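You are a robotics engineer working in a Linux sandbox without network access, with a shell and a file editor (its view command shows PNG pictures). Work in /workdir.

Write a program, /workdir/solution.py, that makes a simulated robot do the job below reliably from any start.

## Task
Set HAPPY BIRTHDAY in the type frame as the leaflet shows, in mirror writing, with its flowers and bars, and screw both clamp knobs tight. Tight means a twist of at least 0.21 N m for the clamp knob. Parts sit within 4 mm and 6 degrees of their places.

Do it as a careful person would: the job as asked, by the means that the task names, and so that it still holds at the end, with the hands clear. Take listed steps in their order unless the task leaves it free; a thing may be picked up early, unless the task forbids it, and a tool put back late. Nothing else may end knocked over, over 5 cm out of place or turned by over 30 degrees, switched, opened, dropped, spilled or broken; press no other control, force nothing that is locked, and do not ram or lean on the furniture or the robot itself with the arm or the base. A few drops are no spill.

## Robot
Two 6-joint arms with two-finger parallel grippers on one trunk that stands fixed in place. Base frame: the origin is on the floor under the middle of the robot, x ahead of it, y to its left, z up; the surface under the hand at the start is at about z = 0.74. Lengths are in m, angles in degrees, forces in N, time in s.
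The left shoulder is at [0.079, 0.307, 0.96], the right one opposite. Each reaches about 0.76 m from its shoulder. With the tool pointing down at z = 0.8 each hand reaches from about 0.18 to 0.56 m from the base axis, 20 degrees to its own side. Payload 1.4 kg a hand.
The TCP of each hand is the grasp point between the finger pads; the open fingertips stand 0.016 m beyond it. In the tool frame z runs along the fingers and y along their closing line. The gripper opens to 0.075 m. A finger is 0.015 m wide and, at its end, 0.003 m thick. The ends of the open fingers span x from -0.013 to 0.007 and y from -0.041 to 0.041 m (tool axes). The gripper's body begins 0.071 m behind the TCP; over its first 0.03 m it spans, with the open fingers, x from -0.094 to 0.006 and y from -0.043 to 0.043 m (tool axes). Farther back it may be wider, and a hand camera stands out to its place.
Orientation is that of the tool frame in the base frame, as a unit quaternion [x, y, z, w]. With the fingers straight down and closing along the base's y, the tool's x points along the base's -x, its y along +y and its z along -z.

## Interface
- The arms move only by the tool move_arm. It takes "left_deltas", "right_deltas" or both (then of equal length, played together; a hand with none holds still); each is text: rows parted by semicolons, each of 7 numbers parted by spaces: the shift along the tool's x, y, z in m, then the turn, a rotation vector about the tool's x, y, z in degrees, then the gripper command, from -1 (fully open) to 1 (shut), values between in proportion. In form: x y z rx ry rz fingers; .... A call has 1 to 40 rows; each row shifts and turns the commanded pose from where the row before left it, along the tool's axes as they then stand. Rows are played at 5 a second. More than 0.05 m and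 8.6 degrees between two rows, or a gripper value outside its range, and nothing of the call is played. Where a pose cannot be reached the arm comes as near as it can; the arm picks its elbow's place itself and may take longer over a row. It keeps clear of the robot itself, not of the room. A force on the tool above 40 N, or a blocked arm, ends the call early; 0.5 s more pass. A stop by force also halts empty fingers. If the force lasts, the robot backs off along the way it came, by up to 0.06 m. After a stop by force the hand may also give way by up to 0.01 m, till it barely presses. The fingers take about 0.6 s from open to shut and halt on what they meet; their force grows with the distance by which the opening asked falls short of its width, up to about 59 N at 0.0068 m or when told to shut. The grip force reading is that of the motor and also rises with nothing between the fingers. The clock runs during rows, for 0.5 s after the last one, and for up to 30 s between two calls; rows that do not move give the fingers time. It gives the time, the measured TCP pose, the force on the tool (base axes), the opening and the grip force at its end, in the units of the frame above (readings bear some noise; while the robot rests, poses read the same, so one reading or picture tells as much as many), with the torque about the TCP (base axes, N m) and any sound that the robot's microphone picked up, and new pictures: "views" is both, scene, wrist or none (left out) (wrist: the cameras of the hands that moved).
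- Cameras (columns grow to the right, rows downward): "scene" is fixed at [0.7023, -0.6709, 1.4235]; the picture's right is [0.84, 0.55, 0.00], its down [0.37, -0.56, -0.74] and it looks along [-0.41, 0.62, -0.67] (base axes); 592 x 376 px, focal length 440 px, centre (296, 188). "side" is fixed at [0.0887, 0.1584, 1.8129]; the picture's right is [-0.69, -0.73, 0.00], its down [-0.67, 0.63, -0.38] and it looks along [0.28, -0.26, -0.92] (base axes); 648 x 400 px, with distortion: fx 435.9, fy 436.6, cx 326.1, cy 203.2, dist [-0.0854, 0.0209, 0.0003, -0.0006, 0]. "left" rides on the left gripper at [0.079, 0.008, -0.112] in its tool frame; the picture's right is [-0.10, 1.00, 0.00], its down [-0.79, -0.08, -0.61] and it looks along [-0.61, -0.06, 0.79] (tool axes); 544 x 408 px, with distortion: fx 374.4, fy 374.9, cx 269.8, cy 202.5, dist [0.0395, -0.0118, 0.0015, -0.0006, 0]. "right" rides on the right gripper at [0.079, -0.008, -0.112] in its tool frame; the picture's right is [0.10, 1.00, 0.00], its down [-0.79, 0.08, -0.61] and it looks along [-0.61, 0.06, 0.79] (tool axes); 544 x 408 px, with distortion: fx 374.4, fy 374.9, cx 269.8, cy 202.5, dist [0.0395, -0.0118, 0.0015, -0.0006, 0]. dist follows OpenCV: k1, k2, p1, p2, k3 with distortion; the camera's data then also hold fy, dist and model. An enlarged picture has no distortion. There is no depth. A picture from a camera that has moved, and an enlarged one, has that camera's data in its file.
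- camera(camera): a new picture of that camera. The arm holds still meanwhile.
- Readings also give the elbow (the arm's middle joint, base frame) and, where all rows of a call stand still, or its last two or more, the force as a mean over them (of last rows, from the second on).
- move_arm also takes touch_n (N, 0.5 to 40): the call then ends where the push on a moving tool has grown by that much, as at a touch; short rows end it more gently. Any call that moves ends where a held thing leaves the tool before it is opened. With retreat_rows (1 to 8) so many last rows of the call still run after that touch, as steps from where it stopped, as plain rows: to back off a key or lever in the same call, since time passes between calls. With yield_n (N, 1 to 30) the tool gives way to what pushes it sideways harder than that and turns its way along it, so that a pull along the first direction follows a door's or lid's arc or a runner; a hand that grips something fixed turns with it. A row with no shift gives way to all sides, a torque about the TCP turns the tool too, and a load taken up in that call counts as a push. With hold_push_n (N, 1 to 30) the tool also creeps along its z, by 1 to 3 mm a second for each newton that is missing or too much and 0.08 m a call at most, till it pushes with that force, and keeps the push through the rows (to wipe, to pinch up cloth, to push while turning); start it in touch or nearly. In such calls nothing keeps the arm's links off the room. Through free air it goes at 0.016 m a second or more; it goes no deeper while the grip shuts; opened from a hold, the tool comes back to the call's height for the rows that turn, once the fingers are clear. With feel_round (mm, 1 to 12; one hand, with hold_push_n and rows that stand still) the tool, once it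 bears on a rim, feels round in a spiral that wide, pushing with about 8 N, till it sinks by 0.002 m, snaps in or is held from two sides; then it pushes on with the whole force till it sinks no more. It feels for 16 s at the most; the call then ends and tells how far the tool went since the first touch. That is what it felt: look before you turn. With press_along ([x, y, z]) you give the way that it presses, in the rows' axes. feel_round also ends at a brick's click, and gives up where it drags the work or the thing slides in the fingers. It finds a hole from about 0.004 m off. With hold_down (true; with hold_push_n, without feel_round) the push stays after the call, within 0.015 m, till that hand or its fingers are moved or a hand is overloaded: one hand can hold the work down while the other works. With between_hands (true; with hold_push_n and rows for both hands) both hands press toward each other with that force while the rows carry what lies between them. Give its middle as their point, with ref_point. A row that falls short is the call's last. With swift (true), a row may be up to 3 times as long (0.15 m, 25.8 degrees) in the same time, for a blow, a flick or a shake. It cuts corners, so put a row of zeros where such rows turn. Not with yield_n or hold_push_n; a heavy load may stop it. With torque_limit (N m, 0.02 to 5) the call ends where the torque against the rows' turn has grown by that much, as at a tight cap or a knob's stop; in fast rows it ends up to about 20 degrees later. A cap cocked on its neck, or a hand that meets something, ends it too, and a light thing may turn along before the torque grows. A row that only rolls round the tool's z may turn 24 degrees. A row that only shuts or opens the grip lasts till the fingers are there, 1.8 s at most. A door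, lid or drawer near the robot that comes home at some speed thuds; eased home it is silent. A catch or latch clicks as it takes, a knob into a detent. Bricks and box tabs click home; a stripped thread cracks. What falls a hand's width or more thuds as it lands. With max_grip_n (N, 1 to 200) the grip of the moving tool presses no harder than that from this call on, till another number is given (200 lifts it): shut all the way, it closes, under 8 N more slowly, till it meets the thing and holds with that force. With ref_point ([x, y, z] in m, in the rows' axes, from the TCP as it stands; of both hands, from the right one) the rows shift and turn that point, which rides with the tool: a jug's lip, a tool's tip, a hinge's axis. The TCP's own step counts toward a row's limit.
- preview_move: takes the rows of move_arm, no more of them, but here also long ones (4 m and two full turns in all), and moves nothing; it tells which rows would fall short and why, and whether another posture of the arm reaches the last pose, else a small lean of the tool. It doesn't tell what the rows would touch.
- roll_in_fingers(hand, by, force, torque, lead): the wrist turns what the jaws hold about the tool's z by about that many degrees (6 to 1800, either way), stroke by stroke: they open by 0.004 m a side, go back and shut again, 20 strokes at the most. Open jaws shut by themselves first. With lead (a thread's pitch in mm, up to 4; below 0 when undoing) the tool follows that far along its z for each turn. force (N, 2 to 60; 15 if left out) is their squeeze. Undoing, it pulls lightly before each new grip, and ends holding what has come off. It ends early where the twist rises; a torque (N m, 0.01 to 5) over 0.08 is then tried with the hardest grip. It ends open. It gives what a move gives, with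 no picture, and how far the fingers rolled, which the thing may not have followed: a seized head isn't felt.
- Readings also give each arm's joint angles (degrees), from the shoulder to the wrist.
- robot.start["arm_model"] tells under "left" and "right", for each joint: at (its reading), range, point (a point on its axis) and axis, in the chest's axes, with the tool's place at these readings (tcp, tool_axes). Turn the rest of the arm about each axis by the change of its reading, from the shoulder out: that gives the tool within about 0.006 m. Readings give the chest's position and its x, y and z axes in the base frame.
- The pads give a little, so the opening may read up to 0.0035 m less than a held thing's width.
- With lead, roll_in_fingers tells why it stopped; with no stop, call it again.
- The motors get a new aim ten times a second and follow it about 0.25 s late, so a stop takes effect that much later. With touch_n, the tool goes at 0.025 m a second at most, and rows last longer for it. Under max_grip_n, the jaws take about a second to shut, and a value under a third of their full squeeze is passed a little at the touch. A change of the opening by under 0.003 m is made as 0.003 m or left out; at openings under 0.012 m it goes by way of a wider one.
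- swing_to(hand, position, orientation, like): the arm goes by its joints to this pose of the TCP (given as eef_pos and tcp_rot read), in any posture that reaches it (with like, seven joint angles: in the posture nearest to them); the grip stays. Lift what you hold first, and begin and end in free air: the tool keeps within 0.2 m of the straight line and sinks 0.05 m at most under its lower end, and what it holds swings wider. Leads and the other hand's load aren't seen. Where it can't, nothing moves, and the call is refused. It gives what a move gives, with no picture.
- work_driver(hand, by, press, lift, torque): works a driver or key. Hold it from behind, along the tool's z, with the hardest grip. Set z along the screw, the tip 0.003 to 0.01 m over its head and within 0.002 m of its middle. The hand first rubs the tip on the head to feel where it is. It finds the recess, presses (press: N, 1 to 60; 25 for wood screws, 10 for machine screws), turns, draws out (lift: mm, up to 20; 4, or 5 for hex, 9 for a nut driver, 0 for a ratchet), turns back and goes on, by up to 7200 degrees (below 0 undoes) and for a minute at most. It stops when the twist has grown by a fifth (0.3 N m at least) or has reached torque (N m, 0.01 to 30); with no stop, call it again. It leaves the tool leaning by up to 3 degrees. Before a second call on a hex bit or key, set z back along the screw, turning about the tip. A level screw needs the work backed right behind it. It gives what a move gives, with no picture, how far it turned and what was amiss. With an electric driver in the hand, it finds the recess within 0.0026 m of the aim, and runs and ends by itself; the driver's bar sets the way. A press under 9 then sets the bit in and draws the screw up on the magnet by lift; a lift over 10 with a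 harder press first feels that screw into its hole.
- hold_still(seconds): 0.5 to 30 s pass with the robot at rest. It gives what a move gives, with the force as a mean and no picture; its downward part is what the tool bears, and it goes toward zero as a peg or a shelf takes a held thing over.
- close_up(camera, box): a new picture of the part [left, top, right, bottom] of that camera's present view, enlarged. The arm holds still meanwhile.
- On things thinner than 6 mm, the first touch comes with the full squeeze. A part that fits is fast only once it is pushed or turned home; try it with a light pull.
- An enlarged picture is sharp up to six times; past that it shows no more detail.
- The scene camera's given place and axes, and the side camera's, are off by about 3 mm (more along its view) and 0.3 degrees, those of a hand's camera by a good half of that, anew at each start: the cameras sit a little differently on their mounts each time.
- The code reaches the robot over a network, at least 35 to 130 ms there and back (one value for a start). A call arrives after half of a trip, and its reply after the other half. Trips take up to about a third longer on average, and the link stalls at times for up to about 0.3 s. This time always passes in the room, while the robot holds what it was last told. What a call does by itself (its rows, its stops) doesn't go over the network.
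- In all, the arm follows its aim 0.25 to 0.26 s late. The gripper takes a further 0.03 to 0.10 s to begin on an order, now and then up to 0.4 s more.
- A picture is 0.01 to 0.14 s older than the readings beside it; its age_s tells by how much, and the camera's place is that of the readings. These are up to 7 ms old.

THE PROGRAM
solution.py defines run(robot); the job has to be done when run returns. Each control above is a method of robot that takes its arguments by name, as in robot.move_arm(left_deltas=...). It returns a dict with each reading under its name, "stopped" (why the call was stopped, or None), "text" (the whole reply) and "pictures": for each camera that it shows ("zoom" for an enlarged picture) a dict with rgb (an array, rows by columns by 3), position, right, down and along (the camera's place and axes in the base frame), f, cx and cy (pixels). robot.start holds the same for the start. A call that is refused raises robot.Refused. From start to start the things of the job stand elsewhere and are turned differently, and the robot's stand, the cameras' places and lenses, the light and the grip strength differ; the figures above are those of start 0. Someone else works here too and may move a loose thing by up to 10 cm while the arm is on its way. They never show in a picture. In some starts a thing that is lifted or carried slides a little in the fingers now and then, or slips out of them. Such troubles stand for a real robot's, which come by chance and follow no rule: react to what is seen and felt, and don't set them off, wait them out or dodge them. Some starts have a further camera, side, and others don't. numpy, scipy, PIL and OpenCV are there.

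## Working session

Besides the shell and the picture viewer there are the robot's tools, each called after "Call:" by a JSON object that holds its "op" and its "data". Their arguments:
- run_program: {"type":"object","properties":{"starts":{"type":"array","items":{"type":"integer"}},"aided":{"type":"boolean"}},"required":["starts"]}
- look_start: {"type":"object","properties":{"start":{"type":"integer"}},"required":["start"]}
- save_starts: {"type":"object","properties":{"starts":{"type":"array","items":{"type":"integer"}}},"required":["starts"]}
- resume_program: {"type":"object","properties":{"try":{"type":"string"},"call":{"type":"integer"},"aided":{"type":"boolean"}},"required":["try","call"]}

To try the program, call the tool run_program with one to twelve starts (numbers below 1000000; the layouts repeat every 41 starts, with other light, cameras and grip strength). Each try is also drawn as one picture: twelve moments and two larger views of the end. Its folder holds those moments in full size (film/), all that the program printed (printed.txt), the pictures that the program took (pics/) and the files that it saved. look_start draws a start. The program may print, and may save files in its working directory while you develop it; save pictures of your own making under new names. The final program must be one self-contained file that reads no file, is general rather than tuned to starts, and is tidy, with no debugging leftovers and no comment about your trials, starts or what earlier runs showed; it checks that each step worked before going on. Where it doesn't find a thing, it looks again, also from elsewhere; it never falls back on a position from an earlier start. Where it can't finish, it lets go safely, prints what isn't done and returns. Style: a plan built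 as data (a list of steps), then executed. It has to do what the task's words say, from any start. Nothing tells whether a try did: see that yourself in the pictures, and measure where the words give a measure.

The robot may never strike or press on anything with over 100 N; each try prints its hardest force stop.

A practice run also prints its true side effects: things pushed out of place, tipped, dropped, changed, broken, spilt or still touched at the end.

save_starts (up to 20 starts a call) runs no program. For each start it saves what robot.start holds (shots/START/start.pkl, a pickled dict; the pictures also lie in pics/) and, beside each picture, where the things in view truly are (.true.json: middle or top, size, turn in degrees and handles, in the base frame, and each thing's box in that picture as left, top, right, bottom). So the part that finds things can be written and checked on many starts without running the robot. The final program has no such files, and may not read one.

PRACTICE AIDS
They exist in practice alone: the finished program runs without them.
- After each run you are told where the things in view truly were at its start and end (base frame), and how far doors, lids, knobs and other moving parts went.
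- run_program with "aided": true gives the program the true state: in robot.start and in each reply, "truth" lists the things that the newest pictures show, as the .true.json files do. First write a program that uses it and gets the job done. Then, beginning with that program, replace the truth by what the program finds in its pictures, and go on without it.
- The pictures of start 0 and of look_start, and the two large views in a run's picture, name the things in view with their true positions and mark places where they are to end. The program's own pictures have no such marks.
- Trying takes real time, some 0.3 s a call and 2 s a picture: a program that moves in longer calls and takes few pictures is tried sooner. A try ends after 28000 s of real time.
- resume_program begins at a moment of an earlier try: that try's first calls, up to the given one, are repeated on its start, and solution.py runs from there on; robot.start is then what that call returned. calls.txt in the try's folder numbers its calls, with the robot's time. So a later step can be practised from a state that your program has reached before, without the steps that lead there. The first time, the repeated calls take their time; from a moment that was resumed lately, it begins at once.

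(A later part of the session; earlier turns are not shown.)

```bash
cd /workdir && cat > dev/s.sh <<'E'
#!/bin/sh
# compact log: s.sh run [from] [to]
awk -v a=${2:-0} -v b=${3:-99999} '$1>=a && $1<=b' runs/$1/out.txt | grep -vE "${X:-pick (miss|set)|put (miss|set)|  grasp|  width|bar seats}" | sed 's/np.float64//g; s/  */ /g' | cut -c1-${W:-170}
E
chmod +x dev/s.sh; X="pick|put|grasp|width|seats|scan|move|lies True|== set" dev/s.sh 019_start5; echo; X="pick|put|grasp|width|seats|scan|lies True|== set" dev/s.sh 019_start6 500
```

```text
 0 0 == find the type frame
 20 49 frame [0.406 0.049 0.74 ] easel [((0.7199991525895717), array([0.608, 0.133]), (-0.03272492347489368))]
 20 49 == find the parts
 41 112 == fetch the parts behind the frame
 41 112 == lay spacing bar 1
 64 151 inspected -4.266008146822445e-05 [-0.1 0.1 -0.1 0. -0. -0.1]
 89 191 TROUBLE set H of *HAPPY* the fingers did not close on the H
 221 397 == lay spacing bar 2
 242 430 inspected -0.00044064399326948413 [-1.4 0.4 -0.1 0. -0. -1.9]
 242 430 == close up the first row
 242 430 short [(9.5)]
 242 430 push 0.057291259468189235 left
 246 439 stroked [-4.7 -1.3 -0.9 0. 0.9 -0.5]
 251 447 short [(0.2)]
 304 529 lies False [-0.1 -0. 0. -0. 0. -0. ]
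 306 535 inspected 0.0015533002274323903 [-0.1 0. 0. -0. 0. -0. ]
 328 568 lies False [-0. -0. 0. -0. -0. -0.]
 330 572 inspected 0.00032282555559936567 [ 0.1 1.6 -0. -0. -0. 0.1]
 353 610 lies False [-0. -0. -0. 0. -0. 0.]
 357 616 inspected -0.0004573495228636206 [ 0.1 3. -0. -0. -0. 0.1]
 462 796 == close up the second row
 462 796 short [(1.2), (0.0), (0.1), (0.1), (0.1), (0.6), (1.1), (-0.2)]
 462 796 == lay the clamp bar
 484 834 inspected 0.0017542503171301144 [ 0.4 -0.5 0.1 -0. -0. 0.1]
 484 834 == start knob 1 on its stud
 501 858 knob pressed [ 56. -176.] [-55.093 -49.655 27.207]
 503 868 knob pulled [-56.461 -47.742 26.34 ] [-0.148 -0.882 0.546] [0.8, 1.1, -8.3]
 505 870 == screw knob 1 tight
 507 878 knob seen True [-55.2 -50.1 26. ]
 508 879 knob grip 0.8878213816994618 0.0247
 511 889 stroke False 26.0 [164. -72.] [0.06, 0.11, 0.09] 0.0247
 514 899 knob grip 0.9216268248874893 0.0247
 517 910 stroke False 25.3 [164. -72.] [0.09, 0.05, 0.07] 0.0247
 520 918 knob seen True [-55.1 -50.2 24.8]
 521 920 knob grip 0.18098968209880947 0.0247
 524 930 stroke False 24.8 [164. -72.] [0.1, 0.08, 0.06] 0.0247
 528 941 knob grip 0.4247167908222635 0.0247
 531 952 stroke False 24.1 [164. -72.] [0.09, 0.1, 0.04] 0.0247
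 534 960 knob seen True [-55.1 -50.2 23.5]
 535 962 knob grip 0.4573165958375048 0.0247
 538 972 stroke False 23.5 [164. -72.] [0.08, 0.09, 0.07] 0.0247
 542 983 knob grip 0.6421989477638023 0.0247
 545 993 stroke False 22.9 [164. -72.] [0.07, 0.11, 0.11] 0.0247
 548 1002 knob seen True [-55. -50.2 22.3]
 550 1004 knob grip 0.6464173409223662 0.0247
 553 1015 stroke False 22.3 [164. -72.] [0.02, 0.07, 0.07] 0.0247
 557 1026 knob grip 0.8160599682987069 0.0247
 560 1036 stroke False 21.6 [164. -72.] [0.1, 0.1, 0.09] 0.0247
 563 1045 knob seen True [-55. -50.2 21. ]
 565 1048 knob grip 0.6438641029375228 0.0247
 566 1051 stroke False 21.0 [164. 85.333] [0.23] 0.0247
 569 1056 knob seen True [-55. -50.2 20.9]
 571 1058 knob grip 0.4487952324645568 0.0247
 573 1061 stroke True 20.9 [164. 156.] [0.47, 0.44] 0.0247
 575 1063 == start knob 2 on its stud
 592 1095 knob pressed [ 96. -100.] [-54.995 49.314 27.794]
 594 1104 knob pulled [-57.498 47.787 27.542] [-0.102 0.732 1.029] [-2.6, 0.6, -10.3]
 596 1106 == screw knob 2 tight
 601 1117 knob seen False [-55.2 50. 26. ]
 606 1125 knob grip 14.692388957587841 0.0
 606 1125 TROUBLE screw knob 2 tight the fingers did not close on the knob
 612 1131 knob seen False [-55.2 50. 26. ]
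 617 1139 knob grip 14.601129575548573 0.0
 617 1139 TROUBLE screw knob 2 tight the fingers did not close on the knob
 623 1144 knob seen True [-55. 50. 26.3]
 624 1146 knob grip 0.8578140938399974 0.0247
 627 1156 stroke False 26.3 [ 84. -148.] [0.05, 0.11, 0.11] 0.0247
 631 1167 knob grip 0.28454355884178895 0.0247
 634 1177 stroke False 25.6 [ 84. -148.] [0.09, 0.04, 0.08] 0.0247
 637 1186 knob seen True [-55. 50. 25.]
 638 1187 knob grip 0.6920927963201724 0.0247
 641 1197 stroke False 25.0 [ 84. -148.] [0.05, 0.04, 0.09] 0.0247
 645 1208 knob grip 0.3630744399191353 0.0247
 648 1218 stroke False 24.4 [ 84. -148.] [0.09, 0.02, 0.09] 0.0247
 651 1227 knob seen True [-55. 50. 23.7]
 652 1229 knob grip 0.5588542916641085 0.0247
 655 1239 stroke False 23.7 [ 84. -148.] [0.07, 0.04, 0.05] 0.0247
 662 1253 knob grip 1.1738003333111513 0.0247
 665 1263 stroke False 23.1 [ 84. -148.] [0.08, 0.08, 0.08] 0.0247
 668 1272 knob seen True [-55.1 50. 22.5]
 670 1275 knob grip 0.28333933396845135 0.0247
 673 1285 stroke False 22.5 [ 84. -148.] [0.06, 0.07, 0.06] 0.0247
 676 1295 knob grip 0.7621651844673856 0.0247
 679 1305 stroke False 21.9 [ 84. -148.] [0.07, 0.06, 0.06] 0.0247
 682 1314 knob seen True [-55.1 50. 21.3]
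 683 1315 knob grip 0.35628105277154787 0.0247
 685 1322 stroke False 21.3 [ 84. -70.667] [0.03, 0.27] 0.0247
 688 1329 knob seen True [-55. 50. 20.8]
 690 1331 knob grip 0.26977850885722005 0.0244
 692 1334 stroke True 20.8 [84. 76.] [0.48, 0.56] 0.0244
 694 1336 == take the hands clear

 500 892 == close up the second row
 500 892 short [(0.3), (0.9), (0.1), (0.1), (0.5), (0.2), (0.3), (0.2)]
 500 892 == lay the clamp bar
 500 892 move clamp right cost 1.5 direct [ 0.573 -0.157] [ 0. 7.134 32.356] [-0. -0.5 -0.866] 0.041499999999999995
 520 927 inspected 0.0031632174036852288 [ 5.2 1.8 0.2 0.1 0. -3.2]
 520 927 == start knob 1 on its stud
 520 927 move knob right cost 4.9 direct [ 0.497 -0.191] [-0. -1. 30.] [ 0. 0. -1.] 0.043
 537 954 knob pressed [248. 12.] [-55.065 -49.989 26.573]
 539 964 knob pulled [-56.359 -47.551 26.294] [-0.327 -1.162 0.577] [0.5, 0.8, -10.1]
 541 967 == screw knob 1 tight
 543 974 knob seen True [-55.2 -50.1 26. ]
 544 976 knob grip 0.6443294778150149 0.0247
 547 986 stroke False 26.0 [156. -76.] [0.04, 0.05, 0.09] 0.0247
 551 998 knob grip 0.9135405485074151 0.0247
 554 1008 stroke False 25.4 [156. -76.] [0.09, 0.08, 0.06] 0.0247
 557 1017 knob seen True [-55.1 -50.2 24.8]
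 558 1018 knob grip 0.8805281477371658 0.0247
 561 1028 stroke False 24.8 [156. -76.] [0.07, 0.07, 0.07] 0.0247
 568 1043 knob grip 0.9814445049808699 0.0247
 571 1053 stroke False 24.1 [156. -76.] [0.02, 0.09, 0.07] 0.0247
 574 1062 knob seen True [-55.1 -50.2 23.5]
 575 1063 knob grip 0.9294660863513726 0.025
 578 1074 stroke False 23.5 [156. -76.] [0.07, 0.08, 0.11] 0.0244
 582 1086 knob grip 0.40958844745130213 0.0247
 583 1089 stroke False 22.9 [156. 78.667] [0.23] 0.0247
 586 1094 knob seen True [-55.1 -50.2 23. ]
 587 1095 knob grip 0.9296384344498275 0.0247
 592 1102 stroke True 23.0 [156. 136.] [0.43, 0.34, 0.34, 0.48, 0.45] 0.0244
 595 1105 knob seen True [-55.1 -50.2 23.3]
 597 1107 knob grip 0.9679684575657364 0.0244
 614 1131 stroke True 23.3 [156. 88.] [0.2, 0.05, 0.07, 0.05, 0.07, 0.07, 0.08, 0.06, 0.08, 0.08, 0.11, 0.04, 0.06, 0.04, 0.06, 0.07, 0.04] 0.0244
 617 1136 knob seen True [-55. -50.2 23. ]
 622 1142 knob grip 0.9727593467980429 0.0244
 639 1165 stroke True 23.0 [156. 88.] [0.02, 0.08, 0.09, 0.04, 0.04, 0.13, 0.06, 0.08, 0.06, 0.08, 0.07, 0.05, 0.06, 0.09, 0.07, 0.07, 0.08] 0.0244
 646 1176 knob grip 1.1277656655950878 0.0247
 649 1186 stroke False 22.8 [156. -76.] [0.09, 0.04, 0.07] 0.0247
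 652 1195 knob seen True [-55. -50.2 22.1]
 654 1198 knob grip 0.889185653949773 0.0247
 657 1208 stroke False 22.1 [156. -76.] [0.04, 0.03, 0.04] 0.0247
 661 1219 knob grip 0.8801514574668317 0.0247
 664 1230 stroke False 21.4 [156. -76.] [0.06, 0.1, 0.19] 0.0247
 667 1238 knob seen True [-55. -50.2 20.8]
 672 1245 knob grip 1.5975094203702416 0.0247
 677 1252 stroke True 20.8 [156. 136.] [0.4, 0.34, 0.4, 0.54, 0.57] 0.0244
 679 1254 == start knob 2 on its stud
 679 1254 move knob right cost 8.0 direct [ 0.629 -0.295] [-7.134 0. 28.356] [ 0.5 0. -0.866] 0.043
 691 1273 STOPPED move_arm stopped in row 8 (right hand): the held thing left the tool; the commanded pose is now the measured one
 691 1273 TROUBLE start knob 2 on its stud the knob slipped from the fingers
 692 1274 TROUBLE start knob 2 on its stud the knob slipped from the fingers
 693 1275 TROUBLE start knob 2 on its stud the knob slipped from the fingers
 694 1276 TROUBLE start knob 2 on its stud the knob slipped from the fingers
 695 1277 TROUBLE start knob 2 on its stud the knob slipped from the fingers
 696 1277 TROUBLE start knob 2 on its stud the knob slipped from the fingers
 697 1278 TROUBLE start knob 2 on its stud the knob slipped from the fingers
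 698 1279 TROUBLE let go the knob slipped from the fingers
 699 1280 TROUBLE let go the knob slipped from the fingers
 700 1281 TROUBLE let go the knob slipped from the fingers
 701 1281 TROUBLE let go the knob slipped from the fingers
 702 1282 TROUBLE let go the knob slipped from the fingers
 703 1283 TROUBLE let go the knob slipped from the fingers
 704 1284 TROUBLE let go the knob slipped from the fingers
 706 1285 TROUBLE take the hands clear the knob slipped from the fingers
 707 1286 TROUBLE take the hands clear the knob slipped from the fingers
 708 1287 TROUBLE take the hands clear the knob slipped from the fingers
 709 1288 TROUBLE take the hands clear the knob slipped from the fingers
 710 1289 TROUBLE take the hands clear the knob slipped from the fingers
 711 1289 TROUBLE take the hands clear the knob slipped from the fingers
 712 1290 TROUBLE take the hands clear the knob slipped from the fingers
```

View /workdir/runs/019_start5/film.png

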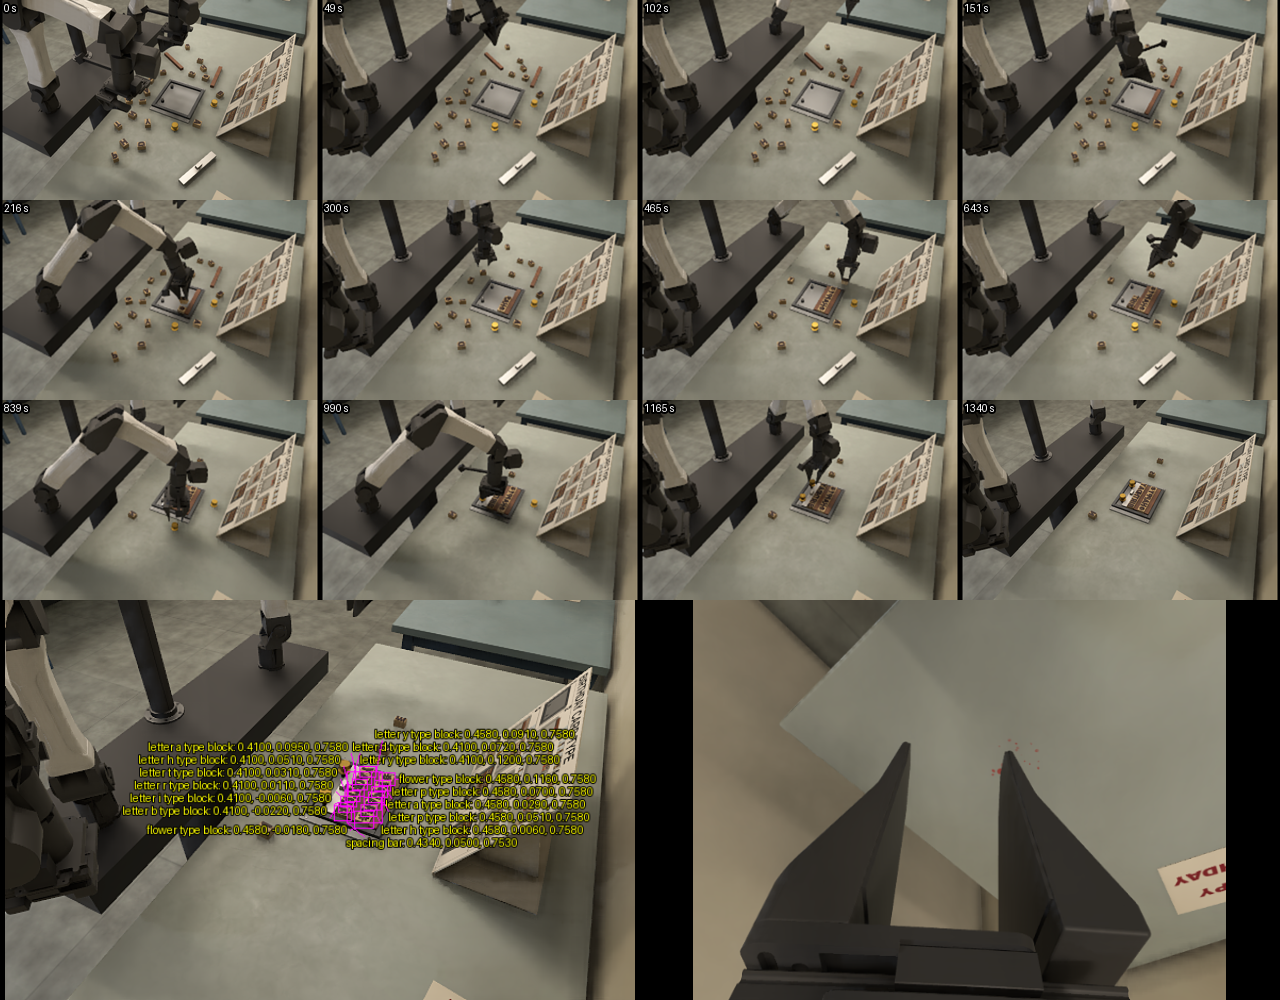

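```bash
cd /workdir; ls; wc -l src/*.py; ls runs; cat dev/s.sh; cat dev/build.sh
```

```text
dev
pics
runs
shots
solution.py
src
start0
tmp
   166 src/a_geo.py
   182 src/b_shapes.py
   282 src/c_vision.py
   339 src/d_world.py
   239 src/e_arm.py
   304 src/f_plan.py
   517 src/g_job.py
  2029 total
002_start1
003_start0
004_start0
005_start0
006_start0
007_start0
007_start1
008_start0
009_start0
010_start10
010_start17
010_start2
010_start4
011_start0
012_start0
013_start0
014_start0
015_start0
016_start1
016_start4
017_start0
017_start1
018_start2
018_start3
019_start2
019_start3
019_start5
019_start6
#!/bin/sh
# compact log: s.sh run [from] [to]
awk -v a=${2:-0} -v b=${3:-99999} '$1>=a && $1<=b' runs/$1/out.txt | grep -vE "${X:-pick (miss|set)|put (miss|set)|  grasp|  width|bar seats}" | sed 's/np.float64//g; s/  */ /g' | cut -c1-${W:-170}
#!/bin/sh
cd /workdir; cat src/*.py "$@" > solution.py; python3 -m pyflakes solution.py 2>/dev/null; python3 -c "import ast;ast.parse(open('solution.py').read())"
```

```bash
cd /workdir; cat src/a_geo.py src/b_shapes.py
```

```text
"""Set HAPPY BIRTHDAY in the type frame as the leaflet shows and screw both clamp knobs tight.

The job is a list of steps (PLAN, at the end of the file). Every picture feeds one filter that
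holds the places of the things and the errors of the arms; every move is aimed through it.
"""
import itertools
from collections import Counter
from dataclasses import dataclass

import cv2
import numpy as np
from scipy.spatial import ConvexHull
from scipy.spatial.transform import Rotation

MM, DEG = 1e-3, np.pi / 180
X, Y, Z = np.eye(3)
TABLE = 0.74
WORK_AREA = np.array([[0.12, -0.65], [0.88, 0.70]])


# ---------------------------------------------------------------- poses

def unit(v):
    return v / np.linalg.norm(v, axis=-1, keepdims=True)


def rot(v):
    return cv2.Rodrigues(np.array(v, float))[0]


def rotvec(R):
    return Rotation.from_matrix(R).as_rotvec()


def skew(v):
    return np.array([[0, -v[2], v[1]], [v[2], 0, -v[0]], [-v[1], v[0], 0]])


def pose(R, p=(0, 0, 0)):
    T = np.eye(4)
    T[:3, :3], T[:3, 3] = R, p
    return T


def shift(p):
    return pose(np.eye(3), p)


def turn(v, about=np.zeros(3)):
    R = rot(v)
    return pose(R, about - R @ about)


def flat(x, y, yaw, z=TABLE):
    return pose(rot(yaw * Z), (x, y, z))


def inv(T):
    return pose(T[:3, :3].T, -T[:3, :3].T @ T[:3, 3])


def apply(T, points):
    return points @ T[:3, :3].T + T[:3, 3]


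def nudge(T, d):
    """T shifted by d[:3] and turned by d[3:] about its own origin, in base axes."""
    return pose(rot(d[3:]) @ T[:3, :3], T[:3, 3] + d[:3])


def offset(A, B):
    """The nudge that takes A to B."""
    return np.r_[B[:3, 3] - A[:3, 3], rotvec(B[:3, :3] @ A[:3, :3].T)]


def carry(d):
    """Matrix that takes a nudge over to a point d further on the same body."""
    A = np.eye(6)
    A[:3, 3:] = -skew(d)
    return A


def heading(T):
    return np.arctan2(T[1, 0] - T[0, 1], T[0, 0] + T[1, 1])


def spread(mm, degrees):
    return np.r_[np.ones(3) * mm * MM, np.ones(3) * degrees * DEG]


def grid(*axes):
    return np.stack(np.meshgrid(*axes, indexing='ij'), -1).reshape(-1, len(axes))


# ---------------------------------------------------------------- kinematics

SIDE = {'left': 1, 'right': -1}
LOW = np.array([-148, -88, 2, -88, 2, -118]) * DEG
HIGH = np.array([173, 118, 175, 88, 178, 118]) * DEG
UPPER_ARM, FOREARM, BEND = 0.264, np.hypot(0.245, 0.06), np.arctan2(0.06, 0.245)


def shoulder(hand):
    return np.array([0.06, 0.3 * SIDE[hand], 0.96])


def chain(hand, q):
    """The tool's pose, and a point on each joint and its axis."""
    s = SIDE[hand]
    points = shoulder(hand) + [[0, 0, 0], [.02, 0, 0], [.02, 0, .264], [-.04, 0, .509], [-.04, 0, .583], [-.04, 0, .583]]
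    axes = np.array([-s * Z, Y, Y, Y, -s * X, Y])
    tool = pose(np.array([X, s * Z, -s * Y]).T, points[5] + [0.044, -0.1663 * s, 0])
    M = np.eye(4)
    for j in range(6):
        step = turn(axes[j] * q[j], points[j])
        points[j], axes[j] = apply(M, points[j]), M[:3, :3] @ axes[j]
        M = M @ step
    return M @ tool, points, axes


def fk(hand, q):
    return chain(hand, q)[0]


def jacobian(hand, q):
    T, points, axes = chain(hand, q)
    return np.vstack([np.cross(axes, T[:3, 3] - points).T, axes.T])


def ik(hand, T):
    """Joint angles for a pose or a stack of poses; out of reach, the elbow comes out straight."""
    s, x, z = SIDE[hand], T[..., :3, 0], T[..., :3, 2]
    wrist = T[..., :3, 3] - 0.044 * x - 0.1663 * z - shoulder(hand)
    azimuth = np.arctan2(wrist[..., 1], wrist[..., 0])
    out = np.stack([np.cos(azimuth), np.sin(azimuth), 0 * azimuth], -1)
    pitch = np.arctan2((z * out).sum(-1), z[..., 2]) % (2 * np.pi)
    swivel = np.arccos(np.clip(-s * np.cross(out, z)[..., 2], -1, 1))
    r = (wrist * out).sum(-1) - 0.02 - 0.074 * np.sin(pitch)
    h = wrist[..., 2] - 0.074 * np.cos(pitch)
    elbow = np.arccos(np.clip((r * r + h * h - UPPER_ARM ** 2 - FOREARM ** 2) / (2 * UPPER_ARM * FOREARM), -1, 1))
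    lift = np.arctan2(r, h) - np.arctan2(FOREARM * np.sin(elbow), UPPER_ARM + FOREARM * np.cos(elbow))
    zero = np.cos(pitch)[..., None] * out - np.sin(pitch)[..., None] * Z
    roll = -s * np.arctan2((np.cross(zero, x) * z).sum(-1), (zero * x).sum(-1))
    return np.stack([-s * azimuth, lift, elbow + BEND, pitch - lift - elbow - BEND, swivel, roll], -1)


def strain(q):
    """A cost that grows toward the joint limits and a straight elbow; infinite past them."""
    limit = np.minimum(q - LOW, HIGH - q).min(-1) / DEG
    elbow = (q[..., 2] - BEND) / DEG
    cost = (np.maximum(0, 14 - limit) / 7) ** 2 + (np.maximum(0, 65 - elbow) / 20) ** 2
    return np.where((limit > 5) & (elbow > 16), cost, np.inf)


def weight_torques(hand, q, load):
    T, points, axes = chain(hand, q)
    centres = np.vstack([(points[1:4] + points[2:5]) / 2, apply(T, np.array([[-.044, 0, -.13], [-.03, 0, -.085], [0, 0, .02]]))])
    weights = np.array([11.8, 9.8, 4.4, 3.4, 5.9, load])
    return np.array([np.cross(Z, weights[max(j - 1, 0):] @ (centres[max(j - 1, 0):] - points[j])) @ axes[j] for j in range(6)])


def downward(p, yaw=0.0, lean=0.0):
    """A tool pose with the fingers down, turned by yaw, its tips swung away from its camera by lean."""
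    return pose(rot(yaw * Z) @ rot(-lean * Y) @ np.diag([-1.0, 1, -1]), p)


# ---------------------------------------------------------------- shapes

WARM, INK, ANY, NONE = range(4)
DEPTH, WOOD, RELIEF = 29.9 * MM, 20.4 * MM, 22.7 * MM
WIDTH = dict(zip('*HAPYBIRTDSEN', np.array([27, 22, 24, 19, 23, 20, 12, 21.4, 18, 21, 19.5, 18.5, 23.4]) * MM))
GLYPHS = {
    'H': '-9.7,-12.5 -3.5,-12.5 -3.5,-3.2 3.5,-3.2 3.5,-12.5 9.7,-12.5 9.7,12.5 3.5,12.5 3.5,3.3 -3.5,3.3 -3.5,12.5 -9.7,12.5',
    'A': '-10.8,-12.5 -4.4,-12.5 -3.5,-9.1 3.5,-9.1 4.4,-12.5 10.8,-12.5 3.7,12.5 -3.7,12.5|0,5.5 2.2,-3.3 -2.2,-3.3',
    'P': '-8.2,4 -7.5,-.5 -5.6,-3.2 -2.6,-4.4 2.1,-4.4 2.1,-12.5 8.2,-12.5 8.2,12.5 -2.6,12.5 -5.6,11.3 -7.5,8.6'
         '|2.1,6.6 2.1,1.4 -1,1.4 -2.1,4 -1,6.6',
    'Y': '-3,-12.5 3,-12.5 3,-2.6 10.1,12.5 3.6,12.5 0,4.4 -3.6,12.5 -10.1,12.5 -3,-2.6',
    'B': '-5.5,.6 -8,-2 -8.7,-5.5 -7.7,-9.9 -4.2,-12.5 8.7,-12.5 8.7,12.5 -3.6,12.5 -7.4,10 -8.3,6 -7.6,2.7'
         '|2.7,7 2.7,2.8 -1.4,2.8 -2.2,4.9 -1.4,7|2.7,-2.5 2.7,-6.6 -1.9,-6.6 -2.8,-4.5 -1.9,-2.5',
    'I': '-3.1,-12.5 3.1,-12.5 3.1,12.5 -3.1,12.5',
    'R': '-9.2,-12.5 -2.5,-12.5 .6,-3.6 3.1,-3.6 3.1,-12.5 9.2,-12.5 9.2,12.5 -3.2,12.5 -6.5,11 -8.5,7.6 -8.8,3.5 -7.6,-.1 -5.5,-2.7'
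         '|3.1,6.4 3.1,2.3 -1.6,2.3 -2.7,4.3 -1.6,6.4',
    'T': '-2.6,-12.5 2.6,-12.5 2.6,6 7.7,6 7.7,12.5 -7.7,12.5 -7.7,6 -2.6,6',
    'D': '-9.2,0 -8.6,-5 -6.8,-9.1 -3.7,-11.6 1,-12.5 9.2,-12.5 9.2,12.5 1,12.5 -3.7,11.6 -6.8,9.1 -8.6,5'
         '|3,6.5 3,-6.5 0,-6.4 -2.1,-4.7 -2.8,0 -2.1,4.7 0,6.4',
    'S': '0,12.5 -4,11.8 -7,9.5 -8.3,3.9 -3,3.9 -2,6.4 1,6.7 2.2,5 1,3.9 -5,1.6 -7.4,-1 -8.1,-5 -6.9,-9.5 -4,-11.8 0,-12.5 '
         '3.8,-11.8 6.8,-9.3 7.9,-4.4 2.6,-4.4 1.4,-6.9 -1.6,-6.9 -2.3,-5.1 -.8,-4 5,-2.1 7.7,.6 8.3,4.5 6.9,9.6 4,11.9',
    'E': '8,-12.5 8,12.5 -7.7,12.5 -7.7,6.4 2.2,6.4 2.2,3.1 -6.2,3.1 -6.2,-2.8 2.2,-2.8 2.2,-6.4 -8,-6.4 -8,-12.5',
    'N': '-10.3,-12.5 -4.4,-12.5 4.2,.5 4.2,-12.5 10.3,-12.5 10.3,12.5 4.4,12.5 -4.2,-.5 -4.2,12.5 -10.3,12.5',
}
TWO_WAYS = {'*', 'H', 'I', 'S', 'N', 'bar', 'clamp'}
BAR = np.array([162, 18, 15]) * MM
CLAMP, HANDLE = np.array([162, 24, 13]) * MM, np.array([23.5, 12, 14]) * MM
KNOB_RADIUS, KNOB_HEAD, KNOB_TOP, FLANGE_RADIUS, FLANGE_TOP = np.array([12.5, 12, 22.7, 13.9, 1.5]) * MM
INSIDE = np.array([74.4, 81.9]) * MM
BED, RAIL, RAIL_TOP, POST_TOP, STUD_TOP = np.array([5.7, 12.4, 15.2, 18.9, 31]) * MM
STUDS = np.array([[-55.2, -50], [-55.2, 50]]) * MM
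LEAFLET, LEAFLET_LEAN = np.array([0.42, 0.297]), 30 * DEG


def rectangle(length, width, centre=(0, 0)):
    return np.array([[-1, -1], [1, -1], [1, 1], [-1, 1]]) * [length / 2, width / 2] + centre


def circle(radius, centre=(0, 0), n=16):
    t = np.arange(n) * 2 * np.pi / n
    return np.c_[np.cos(t), np.sin(t)] * radius / np.cos(np.pi / n) + centre


def glyph(kind):
    """Outlines of a block's raised mirror letter, each with the ink on its left."""
    if kind == '*':
        petal = (circle(0.95, n=10) * [3.9, 2.25] + [7.7, 0]) * MM
        return [petal @ rot(k * np.pi / 4 * Z)[:2, :2] for k in range(8)]
    loops = [np.array([p.split(',') for p in text.split()], np.float32) for text in GLYPHS[kind].split('|')]
    return [p[::1 if (cv2.contourArea(p, True) > 0) == (k == 0) else -1].astype(float) * MM for k, p in enumerate(loops)]


def prism(outline, low, high):
    return np.array([[*p, z] for z in (low, high) for p in outline])


def prism_edges(outline, low, high, look, step):
    """Rows of: point, stride, the normals of both faces, and how it looks as an outline and as a crease."""
    rows, crease = [], NONE if look == INK else ANY
    ahead = np.roll(outline, -1, 0) - outline
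    outward = unit(np.c_[ahead[:, 1], -ahead[:, 0], 0 * ahead[:, 0]])
    for i, (a, side, normal) in enumerate(zip(outline, ahead, outward)):
        lines = [([*a, z], [*side, 0], up, crease) for z, up in ((low, -Z), (high, Z))]
        if look != INK:
            lines.append(([*a, low], (high - low) * Z, outward[i - 1], crease if len(outline) == 4 else NONE))
        for start, span, other, inner in lines:
            n = max(1, round(np.linalg.norm(span) / step))
            stride = np.array(span) / n
            rows += [[*(start + stride * (k + 0.5)), *stride, *other, *normal, look, inner] for k in range(n)]
    return np.array(rows)


class Solids:
    """Convex bodies, each as the planes of its faces."""

    def __init__(self, bodies):
        self.bodies = list(bodies)
        self.planes = np.vstack(self.bodies + [np.zeros((0, 4))])
        self.starts = np.cumsum([0] + [len(b) for b in self.bodies])[:-1]

    @staticmethod
    def around(*corner_sets):
        return Solids(np.unique(ConvexHull(c).equations.round(7), axis=0) for c in corner_sets)

    @staticmethod
    def join(many):
        return Solids(b for solids in many for b in solids.bodies)

    def at(self, T):
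        M = inv(T)
        return Solids(b @ M for b in self.bodies)

    def gap(self, points):
        """How far each point is from the nearest body; below zero inside."""
        if not self.bodies:
            return np.ones(len(points))
        return np.maximum.reduceat(points @ self.planes[:, :3].T + self.planes[:, 3], self.starts, 1).min(1)

    def hide(self, points, eye, grow):
        """Which points are hidden from the eye."""
        if not self.bodies:
            return np.zeros(len(points), bool)
        out = points @ self.planes[:, :3].T + self.planes[:, 3] - grow
        rate = (eye - points) @ self.planes[:, :3].T + 1e-12
        enter = np.maximum.reduceat(np.where(rate < 0, -out / rate, 0), self.starts, 1)
        leave = np.minimum.reduceat(np.where(rate > 0, -out / rate, 1), self.starts, 1)
        return (leave > np.maximum(enter, 0)).any(1)


class Shape:
    def __init__(self, prisms, look, step, print_edges=()):
        self.hulls = [prism(*p) for p in prisms]
        self.solids = Solids.around(*self.hulls)
        self.corners = np.vstack(self.hulls)
        self.radius = np.linalg.norm(self.corners, axis=1).max()
        self.middle = (self.corners.min(0) + self.corners.max(0)) / 2
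        self.edges = np.vstack([prism_edges(*p, look, step) for p in prisms] + list(print_edges))


def frame_prisms():
    (x, y), r = INSIDE, RAIL
    parts = [(rectangle(2 * (x + r), 222.4 * MM), 0, BED)]
    for s, stud in zip((-1, 1), STUDS):
        parts += [(rectangle(r, 2 * (y + r), (s * (x + r / 2), 0)), BED, RAIL_TOP),
                  (rectangle(2 * x, r, (0, s * (y + r / 2))), BED, RAIL_TOP),
                  (circle(6.9 * MM, stud, 10), BED, POST_TOP), (circle(2.3 * MM, stud, 6), POST_TOP, STUD_TOP)]
    return parts


SHAPES = {kind: Shape([(rectangle(width, DEPTH), 0, WOOD)], WARM, 3 * MM,
                      [prism_edges(loop, WOOD, RELIEF, INK, 3 * MM) for loop in glyph(kind)])
          for kind, width in WIDTH.items()}
SHAPES['bar'] = Shape([(rectangle(*BAR[:2]), 0, BAR[2])], WARM, 4 * MM)
SHAPES['clamp'] = Shape([(rectangle(*CLAMP[:2]), 0, CLAMP[2]), (rectangle(*HANDLE[:2]), CLAMP[2], CLAMP[2] + HANDLE[2])], ANY, 4 * MM)
SHAPES['knob'] = Shape([(circle(FLANGE_RADIUS), 0, FLANGE_TOP), (circle(KNOB_RADIUS), KNOB_HEAD, KNOB_TOP)], WARM, 4 * MM)
SHAPES['frame'] = Shape(frame_prisms(), ANY, 8 * MM)
EASEL = Solids.around(np.array([[x, y, z] for y in (-LEAFLET[0] / 2, LEAFLET[0] / 2) for x, z in
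                                ((-0.003, 0), (0.15, 0), (0.15, 0.265))]))
ROBOT_STAND = Solids.around(prism(rectangle(0.28, 0.9), 0.835, 0.893))

FINGERTIP = 0.016
FINGER = np.array([[x, y, z] for z, back, thick in ((FINGERTIP, -.004, .003), (-.006, -.026, .007), (-.05, -.07, .03))
                   for x in (back, .006) for y in (0, thick)])


def outline_points(corners, step):
    """Points on the edges of a convex body."""
    faces = np.unique(ConvexHull(corners).equations.round(7), axis=0)
    on = (abs(corners @ faces[:, :3].T + faces[:, 3]) < 1e-6).astype(int)
    return np.unique(np.vstack([np.linspace(corners[a], corners[b], int(np.linalg.norm(corners[a] - corners[b]) / step) + 2)
                                for a, b in np.argwhere(np.triu(on @ on.T, 1) >= 2)]).round(5), axis=0)


FINGER_POINTS = np.vstack([outline_points(FINGER[:8], 5 * MM), outline_points(FINGER[4:], 15 * MM)])
PALM = prism(rectangle(0.09, 0.12, (-0.04, 0)), -0.12, -0.06)
CAMERA_POINTS = outline_points(prism(rectangle(0.028, 0.03, (0.084, 0)), -0.135, -0.102), 0.02)
HAND_POINTS = np.vstack([outline_points(PALM, 0.025), CAMERA_POINTS, prism(circle(0.04, (-0.044, 0), 8), -0.2, -0.14)])


def hand_points(*openings):
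    return np.vstack([HAND_POINTS] + [(FINGER_POINTS + Y * w / 2) * [1, s, 1] for w in openings for s in (-1, 1)])


def stand_gap(tools):
    """How much nearer to the robot's stand the arm would go from each of these tool poses."""
    points = np.vstack([outline_points(PALM, 0.05), CAMERA_POINTS[::2], [[-0.044, 0, -0.17]]])
    margins = np.where(points[:, 0] > 0.05, 0.004, 0.029)
    near = tools[..., 0, 3] < 0.4
    placed = np.einsum('nij,kj->nki', tools[near][:, :3, :3], points) + tools[near][:, None, :3, 3]
    gaps = np.ones(near.shape)
    gaps[near] = (ROBOT_STAND.gap(placed.reshape(-1, 3)).reshape(-1, len(points)) - margins).min(1)
    return gaps


def hand_camera(side):
    u, _, w = np.linalg.svd([[-.0972 * side, -.787, -.6095], [.9953, -.0768 * side, -.06 * side], [0, -.6125, .7905]])
    return pose(u @ w, [0.0789, 0.008 * side, -0.1125])


HAND_CAMERA = {hand: hand_camera(side) for hand, side in SIDE.items()}
```

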